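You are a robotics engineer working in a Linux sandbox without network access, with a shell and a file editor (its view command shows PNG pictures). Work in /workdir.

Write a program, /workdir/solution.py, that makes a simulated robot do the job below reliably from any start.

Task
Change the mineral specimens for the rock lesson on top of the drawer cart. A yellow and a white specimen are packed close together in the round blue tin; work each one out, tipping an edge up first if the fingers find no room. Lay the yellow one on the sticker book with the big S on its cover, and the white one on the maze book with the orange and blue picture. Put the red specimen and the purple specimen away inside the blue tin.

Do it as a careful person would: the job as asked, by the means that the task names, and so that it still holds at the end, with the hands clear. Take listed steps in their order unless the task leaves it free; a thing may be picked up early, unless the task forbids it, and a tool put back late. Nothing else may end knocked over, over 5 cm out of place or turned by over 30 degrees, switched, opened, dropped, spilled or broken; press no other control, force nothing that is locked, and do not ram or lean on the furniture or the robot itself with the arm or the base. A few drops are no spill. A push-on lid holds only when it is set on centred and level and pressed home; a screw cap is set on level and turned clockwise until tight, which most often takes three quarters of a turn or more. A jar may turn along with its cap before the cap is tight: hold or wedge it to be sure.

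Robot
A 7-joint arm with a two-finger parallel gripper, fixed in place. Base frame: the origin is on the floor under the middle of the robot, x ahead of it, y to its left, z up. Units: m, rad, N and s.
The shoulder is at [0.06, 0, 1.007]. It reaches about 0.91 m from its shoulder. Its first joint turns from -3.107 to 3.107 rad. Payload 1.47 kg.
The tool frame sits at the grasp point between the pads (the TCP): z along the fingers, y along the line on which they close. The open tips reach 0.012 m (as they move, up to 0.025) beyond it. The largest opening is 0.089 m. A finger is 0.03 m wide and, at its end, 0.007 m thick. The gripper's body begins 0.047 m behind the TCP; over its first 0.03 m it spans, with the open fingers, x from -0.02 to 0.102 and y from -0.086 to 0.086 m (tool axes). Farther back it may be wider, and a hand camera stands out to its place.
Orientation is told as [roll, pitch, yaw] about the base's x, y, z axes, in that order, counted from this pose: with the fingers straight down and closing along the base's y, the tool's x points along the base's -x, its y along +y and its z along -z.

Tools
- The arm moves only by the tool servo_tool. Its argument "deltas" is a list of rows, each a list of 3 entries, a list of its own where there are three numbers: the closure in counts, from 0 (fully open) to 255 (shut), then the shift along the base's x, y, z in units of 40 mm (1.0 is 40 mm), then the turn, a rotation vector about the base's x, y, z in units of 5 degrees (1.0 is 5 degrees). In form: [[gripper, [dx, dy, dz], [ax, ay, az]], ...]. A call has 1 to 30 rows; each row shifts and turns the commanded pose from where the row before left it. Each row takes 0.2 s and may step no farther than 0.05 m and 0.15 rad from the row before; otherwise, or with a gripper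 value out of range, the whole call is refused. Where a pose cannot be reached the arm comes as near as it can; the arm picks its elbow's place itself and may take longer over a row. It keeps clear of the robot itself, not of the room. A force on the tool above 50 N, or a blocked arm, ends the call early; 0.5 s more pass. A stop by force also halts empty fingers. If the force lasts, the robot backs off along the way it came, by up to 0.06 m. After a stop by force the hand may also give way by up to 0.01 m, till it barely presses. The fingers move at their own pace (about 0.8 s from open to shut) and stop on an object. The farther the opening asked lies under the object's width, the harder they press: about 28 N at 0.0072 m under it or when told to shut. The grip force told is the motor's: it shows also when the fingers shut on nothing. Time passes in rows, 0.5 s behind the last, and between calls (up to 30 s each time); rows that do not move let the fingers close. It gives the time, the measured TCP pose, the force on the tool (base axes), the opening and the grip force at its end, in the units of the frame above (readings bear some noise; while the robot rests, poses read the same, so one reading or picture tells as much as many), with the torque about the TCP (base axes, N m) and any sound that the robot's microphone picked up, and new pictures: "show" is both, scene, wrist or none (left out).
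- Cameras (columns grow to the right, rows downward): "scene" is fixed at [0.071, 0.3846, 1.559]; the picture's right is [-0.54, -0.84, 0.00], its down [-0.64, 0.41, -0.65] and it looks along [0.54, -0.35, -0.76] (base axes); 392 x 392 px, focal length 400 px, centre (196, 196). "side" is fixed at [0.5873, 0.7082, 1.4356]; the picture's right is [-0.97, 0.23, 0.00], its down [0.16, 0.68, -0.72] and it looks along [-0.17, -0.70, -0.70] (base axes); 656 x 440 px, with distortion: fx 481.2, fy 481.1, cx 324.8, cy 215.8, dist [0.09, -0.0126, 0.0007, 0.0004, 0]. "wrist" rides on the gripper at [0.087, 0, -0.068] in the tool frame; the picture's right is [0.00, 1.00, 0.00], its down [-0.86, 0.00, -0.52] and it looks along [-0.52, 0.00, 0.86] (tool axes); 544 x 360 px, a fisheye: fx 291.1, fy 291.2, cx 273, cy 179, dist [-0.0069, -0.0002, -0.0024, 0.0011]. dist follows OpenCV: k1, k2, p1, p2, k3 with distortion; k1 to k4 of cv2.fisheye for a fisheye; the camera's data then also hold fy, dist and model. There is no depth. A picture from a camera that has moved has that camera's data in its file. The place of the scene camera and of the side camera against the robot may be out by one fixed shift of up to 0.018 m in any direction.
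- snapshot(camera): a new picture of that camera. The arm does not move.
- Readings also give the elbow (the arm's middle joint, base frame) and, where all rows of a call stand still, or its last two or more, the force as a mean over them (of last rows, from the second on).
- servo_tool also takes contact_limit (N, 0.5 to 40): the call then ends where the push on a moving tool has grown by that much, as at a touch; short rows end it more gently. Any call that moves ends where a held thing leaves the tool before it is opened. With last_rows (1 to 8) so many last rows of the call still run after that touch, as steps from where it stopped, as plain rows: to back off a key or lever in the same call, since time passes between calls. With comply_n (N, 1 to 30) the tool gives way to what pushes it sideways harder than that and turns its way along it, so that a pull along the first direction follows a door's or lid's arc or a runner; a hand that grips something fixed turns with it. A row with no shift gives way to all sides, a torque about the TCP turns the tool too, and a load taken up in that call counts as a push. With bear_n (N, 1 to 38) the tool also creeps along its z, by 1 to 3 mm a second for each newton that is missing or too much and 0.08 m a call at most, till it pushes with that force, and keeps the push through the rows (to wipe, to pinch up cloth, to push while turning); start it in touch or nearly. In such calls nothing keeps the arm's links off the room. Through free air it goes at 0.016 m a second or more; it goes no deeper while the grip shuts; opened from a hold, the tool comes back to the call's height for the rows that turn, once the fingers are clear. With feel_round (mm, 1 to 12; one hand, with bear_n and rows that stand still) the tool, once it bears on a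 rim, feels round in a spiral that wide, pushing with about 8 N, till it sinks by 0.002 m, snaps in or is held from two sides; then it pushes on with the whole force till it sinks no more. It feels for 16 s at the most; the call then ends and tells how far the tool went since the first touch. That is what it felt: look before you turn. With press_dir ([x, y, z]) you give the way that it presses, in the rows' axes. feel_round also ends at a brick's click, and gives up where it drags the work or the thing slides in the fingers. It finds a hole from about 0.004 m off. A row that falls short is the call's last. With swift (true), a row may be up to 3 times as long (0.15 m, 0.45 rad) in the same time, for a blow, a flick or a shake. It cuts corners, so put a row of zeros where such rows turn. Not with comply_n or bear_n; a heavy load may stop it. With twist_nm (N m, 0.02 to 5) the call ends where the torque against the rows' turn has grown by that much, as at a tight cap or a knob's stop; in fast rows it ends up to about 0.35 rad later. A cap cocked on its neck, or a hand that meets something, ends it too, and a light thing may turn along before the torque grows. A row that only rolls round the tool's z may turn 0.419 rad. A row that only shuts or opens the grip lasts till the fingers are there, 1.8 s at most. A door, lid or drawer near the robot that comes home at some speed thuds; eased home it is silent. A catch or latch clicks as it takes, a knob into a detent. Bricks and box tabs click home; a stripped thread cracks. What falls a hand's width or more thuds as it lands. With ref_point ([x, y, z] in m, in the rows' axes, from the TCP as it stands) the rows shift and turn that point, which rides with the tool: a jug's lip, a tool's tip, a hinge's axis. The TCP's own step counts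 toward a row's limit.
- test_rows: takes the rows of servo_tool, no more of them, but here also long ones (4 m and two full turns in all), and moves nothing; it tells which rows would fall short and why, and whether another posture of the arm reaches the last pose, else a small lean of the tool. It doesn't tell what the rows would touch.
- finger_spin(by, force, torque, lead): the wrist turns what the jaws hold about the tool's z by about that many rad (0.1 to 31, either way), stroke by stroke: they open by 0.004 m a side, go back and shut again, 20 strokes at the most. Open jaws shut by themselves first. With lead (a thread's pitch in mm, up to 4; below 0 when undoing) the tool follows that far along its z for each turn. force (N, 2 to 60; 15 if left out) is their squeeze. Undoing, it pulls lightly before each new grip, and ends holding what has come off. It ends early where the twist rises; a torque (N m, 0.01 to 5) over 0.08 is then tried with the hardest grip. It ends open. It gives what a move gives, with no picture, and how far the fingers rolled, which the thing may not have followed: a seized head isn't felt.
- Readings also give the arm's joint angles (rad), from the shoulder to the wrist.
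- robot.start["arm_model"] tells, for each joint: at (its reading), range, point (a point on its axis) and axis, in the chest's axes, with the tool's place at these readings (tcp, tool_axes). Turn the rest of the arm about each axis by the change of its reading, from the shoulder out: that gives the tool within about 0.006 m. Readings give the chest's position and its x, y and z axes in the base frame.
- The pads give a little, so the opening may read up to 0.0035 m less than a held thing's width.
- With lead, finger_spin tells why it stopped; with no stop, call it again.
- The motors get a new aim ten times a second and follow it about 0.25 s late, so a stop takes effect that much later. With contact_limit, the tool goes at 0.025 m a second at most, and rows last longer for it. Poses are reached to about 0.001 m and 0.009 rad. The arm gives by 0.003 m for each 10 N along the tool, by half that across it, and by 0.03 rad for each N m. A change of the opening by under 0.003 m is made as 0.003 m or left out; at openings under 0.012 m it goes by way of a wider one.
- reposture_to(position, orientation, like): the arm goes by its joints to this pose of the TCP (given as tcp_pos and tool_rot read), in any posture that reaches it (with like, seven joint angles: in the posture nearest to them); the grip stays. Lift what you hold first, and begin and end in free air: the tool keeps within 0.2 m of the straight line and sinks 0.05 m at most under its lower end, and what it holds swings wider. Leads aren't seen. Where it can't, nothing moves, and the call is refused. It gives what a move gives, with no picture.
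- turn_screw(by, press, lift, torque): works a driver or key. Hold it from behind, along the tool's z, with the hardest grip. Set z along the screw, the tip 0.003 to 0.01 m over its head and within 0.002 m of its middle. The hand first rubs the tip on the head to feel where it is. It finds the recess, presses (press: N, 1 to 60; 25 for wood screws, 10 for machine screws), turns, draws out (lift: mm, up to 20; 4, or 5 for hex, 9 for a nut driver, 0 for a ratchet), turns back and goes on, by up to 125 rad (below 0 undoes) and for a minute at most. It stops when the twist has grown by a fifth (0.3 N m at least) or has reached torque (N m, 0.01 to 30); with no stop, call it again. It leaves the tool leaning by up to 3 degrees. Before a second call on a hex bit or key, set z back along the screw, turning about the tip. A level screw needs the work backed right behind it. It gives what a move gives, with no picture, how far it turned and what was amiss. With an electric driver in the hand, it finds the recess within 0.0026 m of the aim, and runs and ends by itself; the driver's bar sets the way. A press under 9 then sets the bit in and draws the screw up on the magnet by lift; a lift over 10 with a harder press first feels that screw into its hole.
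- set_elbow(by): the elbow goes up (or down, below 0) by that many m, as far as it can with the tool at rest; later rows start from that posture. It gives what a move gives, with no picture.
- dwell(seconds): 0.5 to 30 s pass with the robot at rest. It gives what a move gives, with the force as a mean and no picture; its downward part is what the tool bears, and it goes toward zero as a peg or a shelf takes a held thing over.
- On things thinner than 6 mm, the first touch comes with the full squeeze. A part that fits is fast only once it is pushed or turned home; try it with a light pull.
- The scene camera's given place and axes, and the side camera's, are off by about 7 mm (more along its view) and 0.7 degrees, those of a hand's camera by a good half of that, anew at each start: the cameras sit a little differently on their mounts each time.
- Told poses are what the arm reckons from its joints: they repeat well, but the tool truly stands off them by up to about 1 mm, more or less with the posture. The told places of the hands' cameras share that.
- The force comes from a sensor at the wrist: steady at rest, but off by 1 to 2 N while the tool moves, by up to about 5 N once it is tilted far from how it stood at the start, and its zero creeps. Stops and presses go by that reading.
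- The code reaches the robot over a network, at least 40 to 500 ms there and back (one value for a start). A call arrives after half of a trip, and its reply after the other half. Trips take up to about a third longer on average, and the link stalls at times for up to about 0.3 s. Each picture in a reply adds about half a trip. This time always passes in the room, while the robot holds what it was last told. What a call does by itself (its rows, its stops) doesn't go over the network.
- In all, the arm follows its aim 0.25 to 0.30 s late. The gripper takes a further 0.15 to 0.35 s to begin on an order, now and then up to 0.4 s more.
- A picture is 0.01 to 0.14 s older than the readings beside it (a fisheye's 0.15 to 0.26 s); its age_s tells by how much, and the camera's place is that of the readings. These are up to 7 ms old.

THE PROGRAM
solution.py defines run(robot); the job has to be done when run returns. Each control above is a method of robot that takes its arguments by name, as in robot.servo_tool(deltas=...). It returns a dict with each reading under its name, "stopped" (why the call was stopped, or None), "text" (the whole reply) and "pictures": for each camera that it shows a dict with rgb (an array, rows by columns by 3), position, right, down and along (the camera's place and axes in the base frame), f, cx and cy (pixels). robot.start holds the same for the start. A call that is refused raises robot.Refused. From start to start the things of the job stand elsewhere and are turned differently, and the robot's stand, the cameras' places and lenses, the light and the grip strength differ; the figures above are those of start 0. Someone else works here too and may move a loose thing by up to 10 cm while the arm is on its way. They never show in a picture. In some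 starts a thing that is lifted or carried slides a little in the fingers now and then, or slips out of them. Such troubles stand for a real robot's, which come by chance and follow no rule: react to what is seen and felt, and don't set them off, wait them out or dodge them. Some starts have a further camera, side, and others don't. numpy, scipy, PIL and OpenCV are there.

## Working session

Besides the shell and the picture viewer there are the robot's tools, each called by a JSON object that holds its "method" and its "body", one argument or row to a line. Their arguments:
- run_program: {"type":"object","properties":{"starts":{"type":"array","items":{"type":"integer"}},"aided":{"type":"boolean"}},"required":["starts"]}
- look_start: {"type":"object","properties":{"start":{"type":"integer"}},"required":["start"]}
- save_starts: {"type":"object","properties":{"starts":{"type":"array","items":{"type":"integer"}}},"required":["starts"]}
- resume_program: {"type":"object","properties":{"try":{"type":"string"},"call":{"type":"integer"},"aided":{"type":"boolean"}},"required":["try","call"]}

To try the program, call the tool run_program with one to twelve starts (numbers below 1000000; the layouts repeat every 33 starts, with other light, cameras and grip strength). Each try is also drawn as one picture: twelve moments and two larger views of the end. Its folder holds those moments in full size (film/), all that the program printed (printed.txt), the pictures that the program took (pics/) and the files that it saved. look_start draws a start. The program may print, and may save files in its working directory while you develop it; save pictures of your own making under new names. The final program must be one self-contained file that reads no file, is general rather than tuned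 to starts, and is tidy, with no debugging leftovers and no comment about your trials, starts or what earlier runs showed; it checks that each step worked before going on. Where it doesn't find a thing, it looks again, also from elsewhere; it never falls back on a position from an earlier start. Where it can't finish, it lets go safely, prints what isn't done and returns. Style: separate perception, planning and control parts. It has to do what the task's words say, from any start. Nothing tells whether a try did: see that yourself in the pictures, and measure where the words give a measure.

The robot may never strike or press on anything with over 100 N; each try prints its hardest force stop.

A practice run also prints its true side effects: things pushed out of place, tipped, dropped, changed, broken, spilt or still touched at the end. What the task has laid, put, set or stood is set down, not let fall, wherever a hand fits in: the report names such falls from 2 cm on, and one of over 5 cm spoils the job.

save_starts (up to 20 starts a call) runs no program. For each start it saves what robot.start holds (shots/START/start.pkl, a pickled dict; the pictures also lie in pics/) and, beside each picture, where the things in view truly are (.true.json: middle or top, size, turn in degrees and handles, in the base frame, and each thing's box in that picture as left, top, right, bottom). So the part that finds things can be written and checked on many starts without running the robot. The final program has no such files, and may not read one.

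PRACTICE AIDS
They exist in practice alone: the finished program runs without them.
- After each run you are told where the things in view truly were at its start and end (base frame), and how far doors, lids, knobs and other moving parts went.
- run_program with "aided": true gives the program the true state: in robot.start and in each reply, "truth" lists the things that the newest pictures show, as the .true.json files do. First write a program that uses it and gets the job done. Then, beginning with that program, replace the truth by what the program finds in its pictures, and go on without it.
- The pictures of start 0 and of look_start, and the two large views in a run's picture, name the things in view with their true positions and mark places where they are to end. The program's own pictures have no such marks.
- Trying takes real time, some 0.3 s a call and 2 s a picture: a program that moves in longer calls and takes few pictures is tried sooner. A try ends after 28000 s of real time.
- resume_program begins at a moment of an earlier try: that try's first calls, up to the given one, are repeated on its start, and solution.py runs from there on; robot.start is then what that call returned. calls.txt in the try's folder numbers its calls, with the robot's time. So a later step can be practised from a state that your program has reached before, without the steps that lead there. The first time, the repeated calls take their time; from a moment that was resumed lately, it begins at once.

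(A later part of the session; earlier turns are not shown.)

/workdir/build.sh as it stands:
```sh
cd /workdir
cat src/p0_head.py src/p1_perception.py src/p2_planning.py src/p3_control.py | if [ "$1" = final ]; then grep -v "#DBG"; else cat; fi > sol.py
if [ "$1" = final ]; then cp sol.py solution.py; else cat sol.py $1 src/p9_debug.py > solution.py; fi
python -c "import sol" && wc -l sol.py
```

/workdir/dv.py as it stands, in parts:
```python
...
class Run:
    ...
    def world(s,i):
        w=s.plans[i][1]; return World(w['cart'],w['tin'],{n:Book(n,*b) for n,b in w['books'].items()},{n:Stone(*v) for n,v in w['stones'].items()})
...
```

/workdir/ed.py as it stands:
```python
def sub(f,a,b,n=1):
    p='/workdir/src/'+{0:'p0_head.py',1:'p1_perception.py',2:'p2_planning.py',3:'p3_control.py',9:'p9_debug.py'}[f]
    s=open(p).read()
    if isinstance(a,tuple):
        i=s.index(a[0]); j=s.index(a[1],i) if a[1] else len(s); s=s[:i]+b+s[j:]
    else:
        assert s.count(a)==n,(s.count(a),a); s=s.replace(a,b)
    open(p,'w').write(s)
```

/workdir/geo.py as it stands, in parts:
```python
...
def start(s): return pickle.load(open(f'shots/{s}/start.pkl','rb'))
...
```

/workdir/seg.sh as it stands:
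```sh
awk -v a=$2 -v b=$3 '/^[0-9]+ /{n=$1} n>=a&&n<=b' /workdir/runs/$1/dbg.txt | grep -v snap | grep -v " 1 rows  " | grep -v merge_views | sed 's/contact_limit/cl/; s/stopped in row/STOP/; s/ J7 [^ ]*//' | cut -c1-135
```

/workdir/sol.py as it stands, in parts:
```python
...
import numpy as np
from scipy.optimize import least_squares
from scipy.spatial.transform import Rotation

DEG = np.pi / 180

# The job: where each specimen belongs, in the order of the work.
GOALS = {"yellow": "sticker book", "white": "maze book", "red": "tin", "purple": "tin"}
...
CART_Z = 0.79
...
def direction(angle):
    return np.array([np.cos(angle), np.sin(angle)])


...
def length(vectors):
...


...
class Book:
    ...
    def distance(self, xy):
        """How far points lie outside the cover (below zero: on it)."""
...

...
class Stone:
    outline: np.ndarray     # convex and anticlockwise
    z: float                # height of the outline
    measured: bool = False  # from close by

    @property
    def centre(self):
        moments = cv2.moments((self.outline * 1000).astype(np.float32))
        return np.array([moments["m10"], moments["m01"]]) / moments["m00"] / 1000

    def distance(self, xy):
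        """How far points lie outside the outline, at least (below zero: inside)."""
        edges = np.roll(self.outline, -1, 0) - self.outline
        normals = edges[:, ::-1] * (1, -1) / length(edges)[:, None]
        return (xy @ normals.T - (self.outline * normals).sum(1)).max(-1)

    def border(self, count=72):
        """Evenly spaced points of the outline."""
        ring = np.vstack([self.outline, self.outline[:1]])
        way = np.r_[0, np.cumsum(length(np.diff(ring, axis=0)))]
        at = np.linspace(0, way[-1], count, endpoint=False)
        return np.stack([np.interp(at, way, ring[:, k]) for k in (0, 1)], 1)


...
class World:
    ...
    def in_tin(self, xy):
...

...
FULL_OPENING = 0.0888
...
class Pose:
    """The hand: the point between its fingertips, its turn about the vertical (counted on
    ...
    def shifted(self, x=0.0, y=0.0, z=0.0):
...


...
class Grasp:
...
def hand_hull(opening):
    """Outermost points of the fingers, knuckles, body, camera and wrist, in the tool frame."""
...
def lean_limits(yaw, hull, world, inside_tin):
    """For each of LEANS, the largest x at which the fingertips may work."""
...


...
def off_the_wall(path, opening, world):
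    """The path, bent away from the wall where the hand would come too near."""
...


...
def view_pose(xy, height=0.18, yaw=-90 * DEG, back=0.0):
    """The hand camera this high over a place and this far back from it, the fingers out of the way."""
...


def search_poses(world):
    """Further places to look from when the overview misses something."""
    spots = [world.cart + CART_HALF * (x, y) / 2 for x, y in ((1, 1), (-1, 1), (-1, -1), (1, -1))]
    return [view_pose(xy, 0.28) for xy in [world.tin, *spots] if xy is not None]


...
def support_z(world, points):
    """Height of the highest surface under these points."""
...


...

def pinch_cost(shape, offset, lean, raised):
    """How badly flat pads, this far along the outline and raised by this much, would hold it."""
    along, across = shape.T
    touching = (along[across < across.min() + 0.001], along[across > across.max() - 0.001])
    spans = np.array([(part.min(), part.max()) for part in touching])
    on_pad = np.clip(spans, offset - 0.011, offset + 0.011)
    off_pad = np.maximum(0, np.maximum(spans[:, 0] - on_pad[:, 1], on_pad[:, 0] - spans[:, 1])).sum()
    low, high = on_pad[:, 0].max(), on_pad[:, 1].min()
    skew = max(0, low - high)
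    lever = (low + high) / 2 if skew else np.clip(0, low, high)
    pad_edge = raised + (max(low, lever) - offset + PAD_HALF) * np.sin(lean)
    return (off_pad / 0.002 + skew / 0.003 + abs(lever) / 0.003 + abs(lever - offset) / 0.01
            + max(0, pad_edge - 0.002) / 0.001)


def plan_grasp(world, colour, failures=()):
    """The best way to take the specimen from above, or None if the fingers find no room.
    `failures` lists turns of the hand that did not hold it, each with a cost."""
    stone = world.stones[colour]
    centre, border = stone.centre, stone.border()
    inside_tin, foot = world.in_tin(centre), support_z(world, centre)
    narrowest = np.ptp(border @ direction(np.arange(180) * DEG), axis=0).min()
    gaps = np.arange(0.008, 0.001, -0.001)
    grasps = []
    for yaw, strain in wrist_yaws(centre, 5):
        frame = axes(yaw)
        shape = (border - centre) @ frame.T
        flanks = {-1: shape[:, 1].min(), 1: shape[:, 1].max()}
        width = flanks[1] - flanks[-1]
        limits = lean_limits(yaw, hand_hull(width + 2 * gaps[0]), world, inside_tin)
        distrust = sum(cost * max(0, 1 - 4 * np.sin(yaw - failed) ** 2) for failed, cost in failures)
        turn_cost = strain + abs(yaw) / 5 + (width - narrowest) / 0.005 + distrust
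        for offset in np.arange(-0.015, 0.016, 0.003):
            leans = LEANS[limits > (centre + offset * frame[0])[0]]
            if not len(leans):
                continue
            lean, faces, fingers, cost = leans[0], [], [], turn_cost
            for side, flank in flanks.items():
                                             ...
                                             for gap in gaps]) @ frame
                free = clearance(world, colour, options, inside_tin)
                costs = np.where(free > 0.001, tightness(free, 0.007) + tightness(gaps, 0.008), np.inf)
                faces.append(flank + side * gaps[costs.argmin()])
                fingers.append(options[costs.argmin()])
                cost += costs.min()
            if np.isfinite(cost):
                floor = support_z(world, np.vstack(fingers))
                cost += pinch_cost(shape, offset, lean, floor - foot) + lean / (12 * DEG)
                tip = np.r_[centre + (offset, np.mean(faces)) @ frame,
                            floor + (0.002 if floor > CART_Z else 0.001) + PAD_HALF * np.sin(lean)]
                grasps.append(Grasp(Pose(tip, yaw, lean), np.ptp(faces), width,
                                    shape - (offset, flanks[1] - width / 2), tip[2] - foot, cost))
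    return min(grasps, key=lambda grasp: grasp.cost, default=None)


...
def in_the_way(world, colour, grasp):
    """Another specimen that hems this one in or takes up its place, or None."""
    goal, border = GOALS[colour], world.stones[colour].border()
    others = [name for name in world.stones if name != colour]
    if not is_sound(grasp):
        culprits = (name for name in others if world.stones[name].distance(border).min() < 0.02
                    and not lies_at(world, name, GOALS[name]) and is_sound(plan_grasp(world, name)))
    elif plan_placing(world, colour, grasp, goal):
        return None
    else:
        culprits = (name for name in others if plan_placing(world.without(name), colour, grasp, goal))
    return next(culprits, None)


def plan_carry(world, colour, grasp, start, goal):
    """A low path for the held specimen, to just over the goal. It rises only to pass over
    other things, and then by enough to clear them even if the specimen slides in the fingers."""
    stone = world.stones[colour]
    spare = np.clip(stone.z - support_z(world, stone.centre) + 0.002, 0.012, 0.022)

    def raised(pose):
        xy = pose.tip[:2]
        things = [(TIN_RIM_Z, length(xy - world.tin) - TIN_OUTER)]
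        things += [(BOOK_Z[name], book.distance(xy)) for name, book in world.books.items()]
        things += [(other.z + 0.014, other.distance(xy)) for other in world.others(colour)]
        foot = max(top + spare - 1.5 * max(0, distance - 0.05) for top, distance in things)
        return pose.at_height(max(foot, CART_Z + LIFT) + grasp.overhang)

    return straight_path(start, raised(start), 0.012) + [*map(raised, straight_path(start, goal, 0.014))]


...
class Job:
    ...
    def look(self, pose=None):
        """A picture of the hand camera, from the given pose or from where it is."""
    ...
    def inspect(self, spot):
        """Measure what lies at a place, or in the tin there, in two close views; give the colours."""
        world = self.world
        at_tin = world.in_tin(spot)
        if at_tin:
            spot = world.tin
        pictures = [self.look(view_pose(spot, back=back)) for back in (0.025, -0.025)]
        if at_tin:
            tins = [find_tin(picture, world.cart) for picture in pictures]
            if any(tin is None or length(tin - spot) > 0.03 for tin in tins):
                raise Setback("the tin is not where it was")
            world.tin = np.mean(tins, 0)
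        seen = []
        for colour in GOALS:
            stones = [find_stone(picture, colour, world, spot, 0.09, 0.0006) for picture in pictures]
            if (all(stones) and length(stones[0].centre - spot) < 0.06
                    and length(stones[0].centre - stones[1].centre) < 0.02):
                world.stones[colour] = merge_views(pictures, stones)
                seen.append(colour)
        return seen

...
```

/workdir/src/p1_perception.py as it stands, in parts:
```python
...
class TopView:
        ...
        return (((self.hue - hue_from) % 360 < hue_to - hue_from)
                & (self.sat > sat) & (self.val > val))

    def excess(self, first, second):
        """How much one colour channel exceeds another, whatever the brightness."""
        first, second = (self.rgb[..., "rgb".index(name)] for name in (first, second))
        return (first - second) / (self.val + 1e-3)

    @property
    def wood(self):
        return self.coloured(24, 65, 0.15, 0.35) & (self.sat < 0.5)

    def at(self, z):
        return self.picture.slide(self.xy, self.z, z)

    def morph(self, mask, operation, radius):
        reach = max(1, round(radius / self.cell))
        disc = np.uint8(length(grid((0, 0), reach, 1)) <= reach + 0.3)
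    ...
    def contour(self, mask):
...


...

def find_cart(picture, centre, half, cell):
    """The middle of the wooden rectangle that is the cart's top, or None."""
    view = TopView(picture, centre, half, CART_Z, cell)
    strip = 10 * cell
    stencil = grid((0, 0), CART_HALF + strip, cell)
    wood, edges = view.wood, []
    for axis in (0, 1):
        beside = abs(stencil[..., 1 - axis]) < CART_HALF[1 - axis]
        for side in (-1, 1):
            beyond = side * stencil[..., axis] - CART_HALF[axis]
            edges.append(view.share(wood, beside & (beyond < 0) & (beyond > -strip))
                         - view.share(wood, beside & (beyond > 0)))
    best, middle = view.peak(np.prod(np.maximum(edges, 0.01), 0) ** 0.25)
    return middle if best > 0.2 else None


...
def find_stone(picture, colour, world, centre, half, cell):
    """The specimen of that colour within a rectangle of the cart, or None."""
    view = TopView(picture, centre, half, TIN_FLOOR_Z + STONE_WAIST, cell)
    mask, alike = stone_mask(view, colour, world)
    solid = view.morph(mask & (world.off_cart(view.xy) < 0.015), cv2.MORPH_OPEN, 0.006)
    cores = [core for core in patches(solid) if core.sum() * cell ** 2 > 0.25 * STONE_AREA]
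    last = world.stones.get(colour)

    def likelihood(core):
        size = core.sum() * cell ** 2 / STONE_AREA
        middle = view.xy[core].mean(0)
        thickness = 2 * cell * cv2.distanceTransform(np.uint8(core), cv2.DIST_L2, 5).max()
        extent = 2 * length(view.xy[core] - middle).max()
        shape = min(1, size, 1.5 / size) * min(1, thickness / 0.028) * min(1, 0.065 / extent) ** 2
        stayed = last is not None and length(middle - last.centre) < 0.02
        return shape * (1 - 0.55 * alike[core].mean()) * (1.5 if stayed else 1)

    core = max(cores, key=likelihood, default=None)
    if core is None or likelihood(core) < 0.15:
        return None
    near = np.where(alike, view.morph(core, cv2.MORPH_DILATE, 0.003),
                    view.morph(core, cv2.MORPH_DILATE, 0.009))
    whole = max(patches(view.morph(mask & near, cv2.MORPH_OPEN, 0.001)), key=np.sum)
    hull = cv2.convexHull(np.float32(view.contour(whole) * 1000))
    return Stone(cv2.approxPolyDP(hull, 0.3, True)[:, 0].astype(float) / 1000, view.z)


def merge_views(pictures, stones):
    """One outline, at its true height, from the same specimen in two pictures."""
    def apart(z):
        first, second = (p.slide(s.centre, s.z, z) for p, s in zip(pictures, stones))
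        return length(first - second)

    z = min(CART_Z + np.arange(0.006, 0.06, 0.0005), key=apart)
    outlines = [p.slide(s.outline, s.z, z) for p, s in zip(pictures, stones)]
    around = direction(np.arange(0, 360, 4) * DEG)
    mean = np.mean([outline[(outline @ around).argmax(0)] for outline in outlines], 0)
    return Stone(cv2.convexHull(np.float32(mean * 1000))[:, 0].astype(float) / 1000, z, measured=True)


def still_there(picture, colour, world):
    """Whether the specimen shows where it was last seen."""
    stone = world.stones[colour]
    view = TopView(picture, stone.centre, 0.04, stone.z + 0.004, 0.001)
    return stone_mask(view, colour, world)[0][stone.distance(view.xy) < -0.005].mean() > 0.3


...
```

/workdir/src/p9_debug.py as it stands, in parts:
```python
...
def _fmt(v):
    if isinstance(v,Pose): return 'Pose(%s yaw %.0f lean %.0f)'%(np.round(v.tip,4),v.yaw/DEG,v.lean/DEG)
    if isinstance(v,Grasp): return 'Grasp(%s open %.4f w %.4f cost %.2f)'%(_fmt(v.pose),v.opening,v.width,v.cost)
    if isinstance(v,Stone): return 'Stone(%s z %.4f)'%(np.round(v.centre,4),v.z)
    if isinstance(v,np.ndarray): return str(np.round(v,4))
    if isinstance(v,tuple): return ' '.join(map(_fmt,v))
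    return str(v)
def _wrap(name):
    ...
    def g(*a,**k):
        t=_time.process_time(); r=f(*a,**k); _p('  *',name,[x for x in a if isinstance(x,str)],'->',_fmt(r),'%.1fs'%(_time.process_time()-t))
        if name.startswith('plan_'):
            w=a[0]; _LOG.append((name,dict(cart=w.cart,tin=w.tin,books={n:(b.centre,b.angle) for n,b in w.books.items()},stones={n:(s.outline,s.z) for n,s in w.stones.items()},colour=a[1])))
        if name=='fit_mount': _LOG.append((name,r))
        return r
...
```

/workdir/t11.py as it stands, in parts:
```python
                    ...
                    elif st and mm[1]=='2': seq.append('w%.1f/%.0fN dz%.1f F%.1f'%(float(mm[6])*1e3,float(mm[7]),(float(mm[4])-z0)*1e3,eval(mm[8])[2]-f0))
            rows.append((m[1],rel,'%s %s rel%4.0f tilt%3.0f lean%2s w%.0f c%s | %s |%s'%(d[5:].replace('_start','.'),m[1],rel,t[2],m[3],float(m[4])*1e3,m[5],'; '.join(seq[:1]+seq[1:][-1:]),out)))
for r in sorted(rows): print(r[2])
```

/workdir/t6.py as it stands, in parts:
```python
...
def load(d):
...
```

```bash
cd /workdir && cat > e5.py <<'E'
from ed import sub
sub(0,'from scipy.optimize','from scipy.ndimage import median_filter\nfrom scipy.optimize')
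sub(0,'DEG = np.pi / 180\n','DEG = np.pi / 180\nBEARINGS = np.arange(0, 360, 4) * DEG\n')
sub(0,('    outline: np.ndarray     # convex','    @property\n    def centre'),'''    outline: np.ndarray         # convex and anticlockwise
    z: float                    # mean height of the outline
    heights: np.ndarray = None  # of the outermost point on each of BEARINGS
    measured: bool = False      # from close by, and not touched since

''')
sub(0,'    def border(self','''    def flank_height(self, bearing):
        """How low the outermost point lies on about this bearing."""
        return self.heights[np.cos(BEARINGS - bearing) > np.cos(7 * DEG)].min()

    def border(self''')
sub(1,('def merge_views','def still_there'),'''def merge_views(pictures, stones):
    """One true outline from the same specimen in three pictures. How far its outermost
    points shift from picture to picture tells how high they lie."""
    z, around = stones[0].z, direction(BEARINGS).T
    eyes = np.array([picture.position for picture in pictures])[:, None]
    points = np.array([stone.outline[(stone.outline @ around.T).argmax(0)] for stone in stones])
    drift = (eyes[..., :2] - points) / (eyes[..., 2:] - z)
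    reach, rate = (((values - values.mean(0)) * around).sum(-1) for values in (points, drift))
    rise = median_filter(-(reach * rate).sum(0) / (rate ** 2 + 1e-6).sum(0), 5, mode="wrap")
    heights = np.clip(z + rise, CART_Z, CART_Z + 0.06)
    corners = (points + drift * (heights - z)[:, None]).mean(0)
    return Stone(convex_outline(corners), heights.mean(), heights, measured=True)


''')
sub(1,('    hull = cv2.convexHull(np.float32(view.contour','def merge_views'),'''    return Stone(convex_outline(view.contour(whole)), view.z)


''')
sub(1,'def find_cart(','''def convex_outline(points):
    hull = cv2.convexHull(np.float32(points * 1000))
    return cv2.approxPolyDP(hull, 0.2, True)[:, 0].astype(float) / 1000


def find_cart(''')
sub(2,'def search_poses(','''def close_view_poses(world, xy):
    """Three places for the hand camera in a triangle over a spot."""
    *pair, middle = off_the_wall([view_pose(xy, back=back) for back in (0.028, -0.028, 0)], FULL_OPENING, world)
    return [middle.shifted(x=-0.05), *pair]


def search_poses(''')
sub(2,('def pinch_cost','def plan_grasp'),'''def pinch_cost(shape, offset, lean, heights):
    """How badly flat pads, this far along the outline, would hold it. Its two outermost
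    points lie at these heights over the fingertips; pads that pass over them meet a slope."""
    along, across = shape.T
    touching = (along[across < across.min() + 0.001], along[across > across.max() - 0.001])
    spans = np.array([(part.min(), part.max()) for part in touching])
    on_pad = np.clip(spans, offset - 0.011, offset + 0.011)
    off_pad = np.maximum(0, np.maximum(spans[:, 0] - on_pad[:, 1], on_pad[:, 0] - spans[:, 1])).sum()
    low, high = on_pad[:, 0].max(), on_pad[:, 1].min()
    skew = max(0, low - high)
    lever = (low + high) / 2 if skew else np.clip(0, low, high)
    depths = heights - (on_pad.mean(1) - offset) * np.sin(lean)
    return (off_pad / 0.002 + skew / 0.003 + abs(lever) / 0.003 + abs(lever - offset) / 0.01
            + 3 * (np.clip(1 - depths / 0.005, 0, 1.2) ** 2).sum())


''')
sub(2,'    inside_tin, foot = world.in_tin(centre), support_z(world, centre)\n','    inside_tin = world.in_tin(centre)\n')
sub(2,'        limits = lean_limits(yaw, hand_hull(width','        heights = np.array([stone.flank_height(yaw + side * 90 * DEG) for side in flanks])\n        limits = lean_limits(yaw, hand_hull(width')
sub(2,'                cost += pinch_cost(shape, offset, lean, floor - foot) + lean / (12 * DEG)\n','')
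sub(2,'                grasps.append(Grasp(Pose(tip, yaw, lean), np.ptp(faces), width,\n                                    shape - (offset, flanks[1] - width / 2), tip[2] - foot, cost))',
'''                cost += pinch_cost(shape, offset, lean, heights - tip[2]) + lean / (12 * DEG)
                grasps.append(Grasp(Pose(tip, yaw, lean), np.ptp(faces), width,
                                    shape - (offset, flanks[1] - width / 2), tip[2] - foot, cost))''')
sub(2,'    inside_tin = world.in_tin(centre)\n','    inside_tin, foot = world.in_tin(centre), support_z(world, centre)\n')
sub(2,'''name for name in others if world.stones[name].distance(border).min() < 0.02
                    and not''','''name for name in others
                    if world.stones[name].measured and world.stones[name].distance(border).min() < 0.02
                    and not''')
sub(2,'stone.centre) + 0.002, 0.012, 0.022)','stone.centre), 0.012, 0.022)')
sub(3,'[self.look(view_pose(spot, back=back)) for back in (0.025, -0.025)]','[self.look(pose) for pose in close_view_poses(world, spot)]')
sub(3,('            if (all(stones) and length','                world.stones[colour] = merge'),'''            centres = np.array([stone.centre for stone in stones if stone])
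            if all(stones) and length(centres - spot).min() < 0.065 and length(np.ptp(centres, axis=0)) < 0.02:
''')
sub(9,"'Stone(%s z %.4f)'%(np.round(v.centre,4),v.z)","'Stone(%s z %.4f) %s'%(np.round(v.centre,4),v.z,' '.join('%.0f'%h for h in (v.heights[::4]-CART_Z)*1e3))")
sub(9,"(s.outline,s.z)","(s.outline,s.z,s.heights,s.measured)")
E
python e5.py; sh build.sh
```

```text
1182 sol.py
```

{"method": "run_program", "body": {
  "starts": [15,14,17,34,37,39],
  "aided": true
}}

```text
start 15: the program ran to its end; ended at 246 s after 182 calls; force stops 0; side effects: none; picture: runs/017_start15/film.png
truly, at the start (base frame, m): pyrite specimen middle [0.489, 0.171, 0.805], turned 180.0 degrees; sticker book middle [0.372, 0.29, 0.793], turned -82.0 degrees; quartz specimen middle [0.541, 0.172, 0.808], turned -180.0 degrees; puzzle book middle [0.372, 0.105, 0.792], turned -96.0 degrees; jasper specimen middle [0.594, 0.338, 0.801], turned 94.0 degrees; notions tin middle [0.517, 0.17, 0.81], turned 180.0 degrees; amethyst specimen middle [0.576, 0.032, 0.803], turned 61.0 degrees
truly, at the end (base frame, m): pyrite specimen middle [0.37, 0.29, 0.807], turned -177.0 degrees; sticker book middle [0.372, 0.29, 0.793], turned -82.0 degrees; quartz specimen middle [0.373, 0.107, 0.809], turned -179.0 degrees; puzzle book middle [0.372, 0.105, 0.792], turned -96.0 degrees; jasper specimen middle [0.543, 0.174, 0.805], turned 74.0 degrees; notions tin middle [0.517, 0.17, 0.81], turned 180.0 degrees; amethyst specimen middle [0.498, 0.15, 0.807], turned -15.0 degrees
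truly, parts that move: cart crayon drawer slides from 0 (shut) to 230 (open) mm: 0 at the start, 0 to 0 on the way, 0 at the end; cart pencil drawer slides from 0 (shut) to 230 (open) mm: 0 at the start, 0 to 0 on the way, 0 at the end; cart marker drawer slides from 0 (shut) to 230 (open) mm: 0 at the start, 0 to 0 on the way, 0 at the end; cart letter drawer slides from 0 (shut) to 230 (open) mm: 0 at the start, 0 to 0 on the way, 0 at the end; copier power key slides from 0 (shut) to 3 (open) mm: -0 at the start, -0 to -0 on the way, -0 at the end
All four specimens are in their places.

start 14: the program ran to its end; ended at 431 s after 298 calls; force stops 0; side effects: none; picture: runs/017_start14/film.png
truly, at the start (base frame, m): pyrite specimen middle [0.584, 0.12, 0.805], turned 180.0 degrees; sticker book middle [0.47, 0.264, 0.793], turned 1.0 degrees; quartz specimen middle [0.636, 0.121, 0.808], turned 180.0 degrees; puzzle book middle [0.484, -0.004, 0.792], turned -5.0 degrees; jasper specimen middle [0.687, 0.238, 0.801], turned -15.0 degrees; notions tin middle [0.612, 0.12, 0.81], turned 180.0 degrees; amethyst specimen middle [0.573, -0.092, 0.803], turned 101.0 degrees; pocket paint case middle [0.503, -0.325, 0.814], turned -90.0 degrees
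truly, at the end (base frame, m): pyrite specimen middle [0.468, 0.262, 0.807], turned -155.0 degrees; sticker book middle [0.47, 0.264, 0.793], turned 1.0 degrees; quartz specimen middle [0.484, -0.001, 0.809], turned 179.0 degrees; puzzle book middle [0.484, -0.004, 0.792], turned -5.0 degrees; jasper specimen middle [0.634, 0.115, 0.803], turned -13.0 degrees; notions tin middle [0.606, 0.119, 0.81], turned -178.0 degrees; amethyst specimen middle [0.585, 0.128, 0.807], turned 99.0 degrees
truly, parts that move: cart crayon drawer slides from 0 (shut) to 230 (open) mm: 0 at the start, 0 to 0 on the way, 0 at the end; cart pencil drawer slides from 0 (shut) to 230 (open) mm: 0 at the start, 0 to 0 on the way, 0 at the end; cart marker drawer slides from 0 (shut) to 230 (open) mm: 0 at the start, 0 to 0 on the way, 0 at the end; cart letter drawer slides from 0 (shut) to 230 (open) mm: 0 at the start, 0 to 0 on the way, 0 at the end; copier copy key slides from 0 (shut) to 3 (open) mm: -0 at the start, -0 to -0 on the way, -0 at the end; copier power key slides from 0 (shut) to 3 (open) mm: -0 at the start, -0 to -0 on the way, -0 at the end
Setback: the yellow specimen slipped out of the fingers.
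Setback: the yellow specimen slipped out of the fingers.
Setback: the red specimen slipped out of the fingers.
All four specimens are in their places.

start 17: the program ran to its end; ended at 351 s after 211 calls; force stops 0; side effects: none; picture: runs/017_start17/film.png
truly, at the start (base frame, m): pyrite specimen middle [0.533, 0.171, 0.805], turned 180.0 degrees; sticker book middle [0.425, 0.325, 0.793], turned -11.0 degrees; quartz specimen middle [0.585, 0.172, 0.808], turned -180.0 degrees; puzzle book middle [0.416, 0.105, 0.792], turned -96.0 degrees; jasper specimen middle [0.654, 0.344, 0.801], turned -17.0 degrees; notions tin middle [0.561, 0.17, 0.81], turned 180.0 degrees; amethyst specimen middle [0.611, -0.027, 0.803], turned 82.0 degrees; pocket paint case middle [0.453, -0.275, 0.814], turned -90.0 degrees; copier copy key middle [0.443, -0.468, 0.901], slid to -0.0 (shut 0.0, open 0.003); pencil box middle [0.598, -0.29, 0.829], turned -90.0 degrees; copier power key middle [0.538, -0.468, 0.901], slid to -0.0 (shut 0.0, open 0.003)
truly, at the end (base frame, m): pyrite specimen middle [0.423, 0.326, 0.807], turned 180.0 degrees; sticker book middle [0.425, 0.325, 0.793], turned -11.0 degrees; quartz specimen middle [0.42, 0.107, 0.809], turned 177.0 degrees; puzzle book middle [0.416, 0.105, 0.792], turned -96.0 degrees; jasper specimen middle [0.587, 0.175, 0.805], turned 11.0 degrees; notions tin middle [0.561, 0.17, 0.81], turned -180.0 degrees; amethyst specimen middle [0.544, 0.19, 0.807], turned 81.0 degrees
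truly, parts that move: copier copy key slides from 0 (shut) to 3 (open) mm: -0 at the start, -0 to -0 on the way, -0 at the end; copier power key slides from 0 (shut) to 3 (open) mm: -0 at the start, -0 to -0 on the way, -0 at the end; cart crayon drawer slides from 0 (shut) to 230 (open) mm: 0 at the start, 0 to 0 on the way, 0 at the end; cart pencil drawer slides from 0 (shut) to 230 (open) mm: 0 at the start, 0 to 0 on the way, 0 at the end; cart marker drawer slides from 0 (shut) to 230 (open) mm: 0 at the start, 0 to 0 on the way, 0 at the end; cart letter drawer slides from 0 (shut) to 230 (open) mm: 0 at the start, 0 to 0 on the way, 0 at the end
Setback: the red specimen is not where it was.
All four specimens are in their places.

start 34: the program ran to its end; ended at 376 s after 274 calls; force stops 0; side effects: none; picture: runs/017_start34/film.png
truly, at the start (base frame, m): pyrite specimen middle [0.522, 0.134, 0.805], turned 180.0 degrees; sticker book middle [0.392, 0.275, 0.793], turned -175.0 degrees; quartz specimen middle [0.574, 0.135, 0.808], turned 180.0 degrees; puzzle book middle [0.377, -0.004, 0.792], turned -168.0 degrees; jasper specimen middle [0.599, 0.237, 0.801], turned -109.0 degrees; notions tin middle [0.55, 0.134, 0.81], turned 180.0 degrees; amethyst specimen middle [0.581, -0.039, 0.803], turned 18.0 degrees
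truly, at the end (base frame, m): pyrite specimen middle [0.392, 0.277, 0.807], turned -177.0 degrees; sticker book middle [0.392, 0.275, 0.793], turned -175.0 degrees; quartz specimen middle [0.382, -0.004, 0.809], turned 170.0 degrees; puzzle book middle [0.377, -0.004, 0.792], turned -168.0 degrees; jasper specimen middle [0.574, 0.144, 0.805], turned 31.0 degrees; notions tin middle [0.55, 0.134, 0.81], turned 180.0 degrees; amethyst specimen middle [0.526, 0.129, 0.809], turned -2.0 degrees
truly, parts that move: cart crayon drawer slides from 0 (shut) to 230 (open) mm: 0 at the start, 0 to 0 on the way, 0 at the end; cart pencil drawer slides from 0 (shut) to 230 (open) mm: 0 at the start, 0 to 0 on the way, 0 at the end; copier power key slides from 0 (shut) to 3 (open) mm: -0 at the start, -0 to -0 on the way, -0 at the end; cart marker drawer slides from 0 (shut) to 230 (open) mm: 0 at the start, 0 to 0 on the way, 0 at the end; cart letter drawer slides from 0 (shut) to 230 (open) mm: 0 at the start, 0 to 0 on the way, 0 at the end; copier copy key slides from 0 (shut) to 3 (open) mm: -0 at the start, -0 to -0 on the way, -0 at the end
Setback: the red specimen is not where it was.
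Setback: the purple specimen slipped out of the fingers.
All four specimens are in their places.

start 37: the program ran to its end; ended at 256 s after 182 calls; force stops 0; side effects: none; picture: runs/017_start37/film.png
truly, at the start (base frame, m): pyrite specimen middle [0.573, 0.223, 0.805], turned 180.0 degrees; sticker book middle [0.425, 0.337, 0.793], turned -112.0 degrees; quartz specimen middle [0.624, 0.224, 0.808], turned 180.0 degrees; puzzle book middle [0.428, 0.09, 0.792], turned -54.0 degrees; jasper specimen middle [0.56, 0.357, 0.801], turned 140.0 degrees; notions tin middle [0.6, 0.223, 0.81], turned 180.0 degrees; amethyst specimen middle [0.606, 0.04, 0.803], turned -175.0 degrees
truly, at the end (base frame, m): pyrite specimen middle [0.424, 0.337, 0.807], turned 180.0 degrees; sticker book middle [0.425, 0.337, 0.793], turned -112.0 degrees; quartz specimen middle [0.43, 0.092, 0.809], turned -179.0 degrees; puzzle book middle [0.428, 0.09, 0.792], turned -54.0 degrees; jasper specimen middle [0.629, 0.221, 0.805], turned -177.0 degrees; notions tin middle [0.6, 0.223, 0.81], turned 180.0 degrees; amethyst specimen middle [0.575, 0.222, 0.807], turned -175.0 degrees
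truly, parts that move: cart crayon drawer slides from 0 (shut) to 230 (open) mm: 0 at the start, 0 to 0 on the way, 0 at the end; cart pencil drawer slides from 0 (shut) to 230 (open) mm: 0 at the start, 0 to 0 on the way, 0 at the end; cart marker drawer slides from 0 (shut) to 230 (open) mm: 0 at the start, 0 to 0 on the way, 0 at the end; cart letter drawer slides from 0 (shut) to 230 (open) mm: 0 at the start, 0 to 0 on the way, 0 at the end; copier power key slides from 0 (shut) to 3 (open) mm: -0 at the start, -0 to -0 on the way, -0 at the end
All four specimens are in their places.

start 39: the program ran to its end; ended at 279 s after 209 calls; force stops 0; side effects: none; picture: runs/017_start39/film.png
truly, at the start (base frame, m): pyrite specimen middle [0.573, 0.271, 0.805], turned 180.0 degrees; sticker book middle [0.412, 0.365, 0.793], turned 12.0 degrees; quartz specimen middle [0.624, 0.272, 0.808], turned 180.0 degrees; puzzle book middle [0.454, 0.108, 0.792], turned -169.0 degrees; jasper specimen middle [0.65, 0.412, 0.801], turned -6.0 degrees; notions tin middle [0.6, 0.271, 0.81], turned 180.0 degrees; amethyst specimen middle [0.616, 0.074, 0.803], turned 53.0 degrees; cart crayon drawer middle [0.508, 0.215, 0.704], slid to 0.0 (shut 0.0, open 0.23)
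truly, at the end (base frame, m): pyrite specimen middle [0.409, 0.366, 0.807], turned 180.0 degrees; sticker book middle [0.412, 0.365, 0.793], turned 12.0 degrees; quartz specimen middle [0.456, 0.107, 0.809], turned 179.0 degrees; puzzle book middle [0.454, 0.108, 0.792], turned -169.0 degrees; jasper specimen middle [0.624, 0.28, 0.805], turned 34.0 degrees; notions tin middle [0.601, 0.271, 0.81], turned 180.0 degrees; amethyst specimen middle [0.581, 0.254, 0.807], turned -18.0 degrees
truly, parts that move: cart crayon drawer slides from 0 (shut) to 230 (open) mm: 0 at the start, 0 to 0 on the way, 0 at the end; cart pencil drawer slides from 0 (shut) to 230 (open) mm: 0 at the start, 0 to 0 on the way, 0 at the end; cart marker drawer slides from 0 (shut) to 230 (open) mm: 0 at the start, 0 to 0 on the way, 0 at the end; cart letter drawer slides from 0 (shut) to 230 (open) mm: 0 at the start, 0 to 0 on the way, 0 at the end; copier copy key slides from 0 (shut) to 3 (open) mm: -0 at the start, -0 to -0 on the way, -0 at the end; copier power key slides from 0 (shut) to 3 (open) mm: -0 at the start, -0 to -0 on the way, -0 at the end
Setback: the red specimen is not where it was.
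All four specimens are in their places.
```

```bash
cd /workdir && python rep.py 017; sed -i "s/seq\[:1\]+seq\[1:\]\[-1:\]/seq[:1]/" t11.py; python t11.py rpyw 017
```

```text
14 | y -5/0 w32 c0.6 SLIP@37 pyr from [0.584, 0.121, 0.814] to [0.58, 0.131, 0.805] SLIP@37 qua from [0.636, 0.121, 0.808] to [0.633, 0.122, 0.808] SLIP@37 not from [0.612, 0.12, 0.81] to [0.61, 0.121, 0.81] | y -20/0 w40 c7.5 | w 5/0 w35 c0.1 | w 0/0 w35 c0.1 P:cart | y -20/0 w40 c7.5 SLIP@89 pyr from [0.58, 0.131, 0.805] to [0.581, 0.131, 0.805] SLIP@90 pyr from [0.581, 0.131, 0.805] to [0.579, 0.129, 0.805] SLIP@90 not from [0.61, 0.121, 0.81] to [0.609, 0.121, 0.81] | y 10/0 w33 c6.2 | w 0/0 w34 c0.0 | r -20/6 w40 c1.7 P:cart SLIP@203 jas from [0.645, 0.157, 0.853] to [0.655, 0.215, 0.801] SL
15 | y -5/0 w32 c0.4 | w 5/0 w34 c0.1 | r 30/8 w47 c2.5 | p -65/8 w38 c1.8
17 | y -10/0 w32 c0.8 | w 0/0 w36 c0.3 stop@77 z0.8308 | r -20/10 w41 c3.2 still_there! | r -45/0 w41 c0.6 | p -45/0 w38 c0.2
34 | y -5/0 w32 c0.7 | w 5/4 w35 c0.5 | r 5/8 w47 c3.1 still_there! | r -30/8 w50 c4.0 P:cart | r -130/0 w39 c0.5 | p 10/4 w38 c1.0 SLIP@223 ame from [0.581, -0.04, 0.812] to [0.586, -0.026, 0.805] | p 0/6 w23 c0.6
37 | y -10/0 w31 c0.6 | w 5/4 w34 c0.4 | r -50/0 w38 c0.5 | p 0/0 w38 c0.1
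39 | y -10/0 w32 c0.8 | w 0/4 w35 c0.5 | r -15/8 w40 c2.3 still_there! | r -35/0 w40 c0.5 | p -75/2 w37 c1.1
017.39 p rel-128 tilt  0 lean 2 w37 c1.15 | w40.0/27N dz0.2 F2.8 |
017.17 p rel-127 tilt  0 lean 0 w38 c0.17 | w39.7/16N dz0.0 F0.1 |
017.15 p rel-126 tilt  0 lean 8 w38 c1.80 | w39.2/18N dz0.1 F0.2 |
017.14 p rel-121 tilt  0 lean 0 w38 c0.17 | w37.4/18N dz0.0 F0.3 |
017.34 p rel  -8 tilt  0 lean 4 w38 c1.00 | w38.9/17N dz0.9 F2.4 | SLIP@223
017.34 p rel  -5 tilt107 lean 6 w23 c0.64 | w22.3/18N dz0.1 F0.1 |
017.37 p rel 175 tilt  0 lean 0 w38 c0.14 | w38.4/20N dz0.2 F0.3 |
017.15 r rel -64 tilt  0 lean 8 w47 c2.46 | w48.0/18N dz0.1 F0.2 |
017.39 r rel -15 tilt  0 lean 0 w40 c0.48 | w40.4/18N dz0.1 F0.1 |
017.34 r rel -10 tilt  0 lean 0 w39 c0.47 | w39.6/17N dz0.3 F2.5 |
017.39 r rel  -9 tilt  0 lean 8 w40 c2.31 | w88.8/0N dz83.0 F0.0 |
017.14 r rel  -5 tilt  0 lean 6 w40 c1.67 | w40.0/18N dz0.0 F0.3 | SLIP@203
017.17 r rel  -3 tilt  0 lean10 w41 c3.17 | w89.0/0N dz82.5 F-0.6 |
017.17 r rel  -1 tilt  0 lean 0 w41 c0.55 | w40.3/18N dz0.5 F1.2 |
017.14 r rel   3 tilt168 lean 2 w39 c0.24 | w39.6/18N dz0.2 F0.2 |
017.34 r rel  89 tilt  0 lean 8 w50 c4.00 | w50.9/18N dz0.2 F0.4 |
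017.34 r rel 114 tilt  0 lean 8 w47 c3.10 | w88.8/0N dz83.3 F-0.3 |
017.37 r rel 170 tilt  0 lean 0 w38 c0.50 | w39.7/20N dz0.1 F2.4 |
017.14 w rel-180 tilt  0 lean 0 w35 c0.12 | w34.9/19N dz0.1 F0.1 |
017.17 w rel-180 tilt  0 lean 0 w36 c0.26 | w34.9/18N dz0.0 F-0.3 |
017.39 w rel-180 tilt  0 lean 4 w35 c0.46 | w34.8/19N dz0.2 F0.2 |
017.14 w rel-179 tilt  0 lean 0 w34 c0.00 | w34.9/16N dz0.8 F0.1 |
017.14 w rel-175 tilt  0 lean 0 w35 c0.11 |  |
017.15 w rel-175 tilt  0 lean 0 w34 c0.12 | w34.8/16N dz0.1 F0.0 |
017.34 w rel-175 tilt  0 lean 4 w35 c0.47 | w35.3/18N dz0.2 F0.1 |
017.37 w rel-175 tilt  0 lean 4 w34 c0.42 | w34.7/19N dz0.2 F0.0 |
017.14 y rel 126 tilt  0 lean 0 w40 c7.45 |  |
017.14 y rel 126 tilt  0 lean 0 w40 c7.48 | w38.5/7N dz1.1 F2.2 | SLIP@89 SLIP@90
017.14 y rel 162 tilt  0 lean 0 w33 c6.22 | w32.4/18N dz0.1 F0.0 |
017.17 y rel 170 tilt  0 lean 0 w32 c0.75 | w31.4/18N dz-0.1 F0.6 |
017.37 y rel 170 tilt  0 lean 0 w31 c0.59 | w31.2/20N dz0.1 F0.1 |
017.39 y rel 170 tilt  0 lean 0 w32 c0.76 | w31.2/19N dz0.1 F-0.1 |
017.14 y rel 175 tilt  0 lean 0 w32 c0.57 | w31.7/19N dz0.0 F0.1 | SLIP@37
017.15 y rel 175 tilt  0 lean 0 w32 c0.43 | w31.2/18N dz0.1 F0.1 |
017.34 y rel 175 tilt  0 lean 0 w32 c0.65 | w31.2/18N dz0.1 F0.1 |
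```

```bash
cd /workdir && sh seg.sh 017_start14 35 38; echo; sh seg.sh 017_start14 88 91; echo; sh seg.sh 017_start14 198 204; echo; sh seg.sh 016_start14 120 127; echo; sh seg.sh 017_start17 71 79; echo; sh seg.sh 017_start34 222 223
```

```text
35 t 55.6 2 rows  [0.5898, 0.1212, 0.8201] [ 0  0 -5] g 174 0.0317 18.6 [-0.3, -0.2, -0.1] 
      truth pyrite [0.585, 0.121, 0.805] -177.0 0
36 t 57.0 4 rows  [0.5891, 0.1212, 0.8285] [ 0  0 -5] g 174 0.0317 17.4 [-0.2, 0.3, -1.1] 
      truth pyrite [0.584, 0.121, 0.814] -177.0 0
  * plan_placing ['yellow', 'sticker book'] -> Pose([0.4745 0.2645 0.798 ] yaw -5 lean 0) 0.3s
37 t 59.4 18 rows  [0.5542, 0.1653, 0.868] [ 0  0 -5] g 174 0.0277 0.1 [0.0, 0.0, 0.0] STOP 9: the held thing left the tool; the comman
      truth pyrite [0.58, 0.131, 0.805] -146.0 0
      truth quartz [0.633, 0.122, 0.808] 180.0 0
      truth notions [0.61, 0.121, 0.81] 180.0 0
38 t 60.6 2 rows  [0.554, 0.1656, 0.8839] [ 0  0 -5] g 174 0.0277 0.0 [0.0, 0.1, 0.3] 

  * still_there ['yellow'] -> True 0.0s
89 t 136.4 2 rows  [0.5909, 0.1272, 0.8213] [  0   0 -20] g 153 0.0385 7.3 [1.1, 0.1, 2.4] STOP 2: the held thing left the tool; the co
      truth pyrite [0.581, 0.131, 0.805] -151.0 1
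90 t 137.7 4 rows  [0.5909, 0.1271, 0.8308] [  0   0 -20] g 153 0.0396 0.0 [0.0, 0.0, -0.1] STOP 4: the held thing left the tool; the c
      truth pyrite [0.579, 0.129, 0.805] -152.0 0
      truth notions [0.609, 0.121, 0.81] 180.0 0
  * plan_placing ['yellow', 'sticker book'] -> Pose([0.4787 0.2583 0.798 ] yaw -20 lean 0) 0.4s
91 t 142.1 17 rows  [0.4789, 0.2587, 0.8345] [  0   0 -20] g 153 0.0356 0.0 [0.1, 0.1, 0.2] 

  * still_there ['red'] -> True 0.0s
200 t 288.7 2 rows  [0.6852, 0.2381, 0.8172] [  0  -6 -20] g 153 0.04 18.5 [-0.1, 0.0, 0.3] 
201 t 290.1 4 rows  [0.6848, 0.2385, 0.826] [  0  -6 -20] g 153 0.04 18.4 [-0.4, 0.0, -0.7] 
      truth jasper [0.687, 0.239, 0.809] -15.0 0
  * plan_placing ['red', 'tin'] -> Pose([0.6349 0.1308 0.7966] yaw 20 lean 6) 0.3s
202 t 292.8 10 rows  [0.6432, 0.156, 0.8693] [-1 -6 10] g 153 0.04 18.3 [0.0, -0.2, -0.4] 
      truth jasper [0.645, 0.157, 0.853] 15.0 1
  * plan_placing ['red', 'cart'] -> Pose([0.6481 0.235  0.7926] yaw -20 lean 6) 0.3s
203 t 294.7 8 rows  [0.6457, 0.2039, 0.8683] [ 0 -6 -8] g 153 0.0353 0.1 [0.1, -0.2, -0.2] STOP 6: the held thing left the tool; the co
      truth jasper [0.655, 0.215, 0.801] -16.0 159
      truth notions [0.606, 0.119, 0.81] -178.0 0
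204 t 295.7 2 rows  [0.6456, 0.2034, 0.8843] [ 0 -6 -8] g 153 0.0353 0.2 [0.1, 0.0, -0.1] 
      truth jasper [0.659, 0.214, 0.799] -18.0 168

120 t 180.6 4 rows  [0.6866, 0.2415, 0.8261] [  0  -8 -30] g 150 0.04 18.2 [-0.7, 0.0, -0.6] 
      truth jasper [0.688, 0.241, 0.809] -18.0 0
  * plan_placing ['red', 'tin'] -> Pose([0.6381 0.1301 0.7971] yaw 20 lean 8) 0.3s
121 t 183.3 10 rows  [0.6456, 0.1525, 0.869] [ 0 -8 10] g 150 0.04 17.5 [-0.3, -0.3, -0.4] 
      truth jasper [0.647, 0.153, 0.853] 21.0 0
  * plan_placing ['red', 'cart'] -> Pose([0.6482 0.2431 0.7931] yaw -30 lean 8) 0.3s
122 t 185.9 9 rows  [0.646, 0.2444, 0.844] [  0  -8 -30] g 150 0.04 17.5 [-0.2, -0.3, 0.0] 
      truth jasper [0.647, 0.244, 0.827] -18.0 0
123 t 188.3 9 rows {'cl': 3.5} [0.6449, 0.2446, 0.8218] [  0  -8 -30] g 150 0.0396 17.0 [-0.1, 0.2, -0.3] 
      truth jasper [0.646, 0.244, 0.806] -18.0 3
124 t 190.6 14 rows {'cl': 3.5} [0.645, 0.2447, 0.8173] [  0  -8 -30] g 150 0.0396 17.1 [-0.7, 0.0, 0.2] STOP 9: the force on the tool 
      truth jasper [0.646, 0.244, 0.801] -18.0 3
125 t 192.0 2 rows  [0.645, 0.2447, 0.8173] [  0  -8 -30] g 118 0.0482 0.1 [-0.1, 0.1, 0.0] 
      truth jasper [0.646, 0.244, 0.801] -18.0 0
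126 t 193.8 6 rows  [0.645, 0.2444, 0.8839] [  0  -8 -30] g 118 0.0482 0.1 [-0.3, -0.1, 0.2] 
127 t 196.7 11 rows  [0.4941, 0.1148, 1.1799] [0 0 0] g 0 0.0886 0.0 [0.0, -0.4, 0.4] 

71 t 127.2 2 rows  [0.5829, 0.1707, 0.8207] [0 0 0] g 146 0.0381 0.1 [0.0, -0.1, -0.1] 
72 t 129.1 2 rows  [0.5829, 0.1707, 0.8208] [0 0 0] g 166 0.0349 18.1 [0.1, 0.1, 0.1] 
      truth quartz [0.584, 0.17, 0.808] 179.0 0
73 t 131.2 4 rows  [0.5831, 0.1711, 0.8299] [0 0 0] g 166 0.0349 14.9 [0.1, -0.3, -0.3] 
      truth quartz [0.588, 0.171, 0.809] 177.0 12
  * plan_placing ['white', 'maze book'] -> Pose([0.418  0.1058 0.797 ] yaw 0 lean 0) 0.3s
74 t 135.8 17 rows  [0.4181, 0.1061, 0.8397] [0 0 0] g 166 0.0349 15.4 [0.2, 0.2, -0.6] 
      truth quartz [0.423, 0.106, 0.819] 177.0 12
  * goal_in_place ['maze book'] -> True 0.0s
77 t 139.3 6 rows {'cl': 3.5} [0.4188, 0.106, 0.8308] [0 0 0] g 166 0.0349 15.2 [-0.2, -0.4, 0.6] STOP 6: the force on the tool changed
      truth quartz [0.423, 0.106, 0.81] 177.0 12
78 t 140.9 2 rows  [0.4188, 0.1061, 0.8308] [0 0 0] g 132 0.0429 0.0 [-0.1, -0.1, 0.4] 
      truth quartz [0.42, 0.107, 0.809] 177.0 0
79 t 142.8 5 rows  [0.4182, 0.1061, 0.8842] [0 0 0] g 132 0.0429 0.1 [0.1, 0.2, 0.0] 

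222 t 300.9 4 rows  [0.5772, -0.0413, 0.8236] [ 0 -4 10] g 156 0.0389 17.1 [0.1, 0.1, -0.9] 
      truth amethyst [0.581, -0.04, 0.812] 18.0 0
  * plan_placing ['purple', 'tin'] -> Pose([0.5281 0.1287 0.796 ] yaw 10 lean 4) 1.1s
223 t 303.8 14 rows  [0.553, 0.0395, 0.8678] [ 0 -4 10] g 156 0.0348 0.0 [-0.1, -0.1, -0.4] STOP 8: the held thing left the tool; the c
      truth amethyst [0.586, -0.026, 0.805] 5.0 107
```

```bash
cd /workdir && cat > t18.py <<'E'
import sys,glob,re,numpy as np,pickle
print([np.round(j['range'],3).tolist() for j in pickle.load(open('shots/14/start.pkl','rb'))['arm_model']['joints']])
for d in sorted(glob.glob('runs/01[167]_start*')):
    R=[]
    for l in open(d+'/dbg.txt'):
        if m:=re.search(r'\[(0\.\d+), (\S+), (\S+)\] \[(.*?)\] g (\d+).*J7 (\S+)',l):
            x,y,z=map(float,m.groups()[:3]); r,p,yaw=map(float,m[4].split()); j=np.degrees(float(m[6]))
            if z<0.89 and int(m[5])>0: R.append(((np.degrees(np.arctan2(y,x-0.06))-180-yaw-j+180)%360-180,j))
    R=np.array(R); print(d[5:].replace('_start','.'),'%.0f..%.0f J%.0f'%(R[:,0].min(),R[:,0].max(),abs(R[:,1]).max()),end='; ')
E
python t18.py; grep -E "^20[12] " runs/017_start14/dbg.txt
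```

```text
201 t 290.1 4 rows  [0.6848, 0.2385, 0.826] [  0  -6 -20] g 153 0.04 18.4 [-0.4, 0.0, -0.7] J7 -2.704 
202 t 292.8 10 rows  [0.6432, 0.156, 0.8693] [-1 -6 10] g 153 0.04 18.3 [0.0, -0.2, -0.4] J7 -3.06 Traceback (most recent call last):
  File "/workdir/t18.py", line 2, in <module>
    print([np.round(j['range'],3).tolist() for j in pickle.load(open('shots/14/start.pkl','rb'))['arm_model']['joints']])
                                                    ~~~~~~~~~~~~~~~~~~~~~~~~~~~~~~~~~~~~~~~~~~~~~~~~~~~~~~~~~^^^^^^^^^^
KeyError: 'joints'
```

```bash
cd /workdir && python -c "
import pickle
print(str(pickle.load(open('shots/14/start.pkl','rb'))['arm_model'])[:1100])"; sed -i 2d t18.py; python t18.py
```

```text
{'at': [-1.59907, -0.8676, 0.74194, 1.93906, 0.56898, 1.86628, 2.26282], 'range': [[-3.05433, 3.05433], [-2.02458, 2.05949], [-3.05433, 3.05433], [-0.05236, 3.15905], [-3.05433, 3.05433], [-1.65806, 3.10669], [-3.05433, 3.05433]], 'point': [[0.06, 0.0, 0.0], [0.06, 0.0, 0.0], [0.0663, 0.2234, 0.1895], [0.1011, 0.1974, 0.219], [0.33, -0.0137, 0.3814], [0.33, -0.0137, 0.3814], [0.3785, -0.0723, 0.2844]], 'axis': [[0.0, 0.0, 1.0], [0.9996, -0.0283, 0.0], [0.0216, 0.7625, 0.6466], [0.7492, 0.416, -0.5155], [0.6099, -0.7368, 0.2918], [0.7704, 0.6376, -0.0001], [0.0003, -0.0006, -1.0]], 'slides': [False, False, False, False, False, False, False], 'tcp': [0.3785, -0.0724, 0.1346], 'tool_axes': [[-1.0, 0.0007, -0.0003], [0.0007, 1.0, -0.0006], [0.0003, -0.0006, -1.0]]}
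011.14 -13..39 J176; 011.15 -36..33 J172; 011.16 -40..5 J144; 011.17 -34..29 J173; 011.18 -13..30 J176; 011.19 -27..26 J175; 011.2 -4..32 J168; 011.3 -6..39 J176; 011.5 -17..39 J176; 011.7 -31..36 J175; 011.8 -36..19 J145; 016.14 -13..39 J177; 016.15 -14..33 J172; 016.16 -45..1 J144; 016.17 -23..29 J172; 016.34 -26..35 J175; 016.36 -18..31 J166; 016.41 -18..28 J176; 016.45 -26..31 J175; 017.14 -21..40 J176; 017.15 -17..34 J168; 017.17 -17..30 J167; 017.34 -34..37 J176; 017.37 -12..32 J171; 017.39 -13..31 J163; 
```

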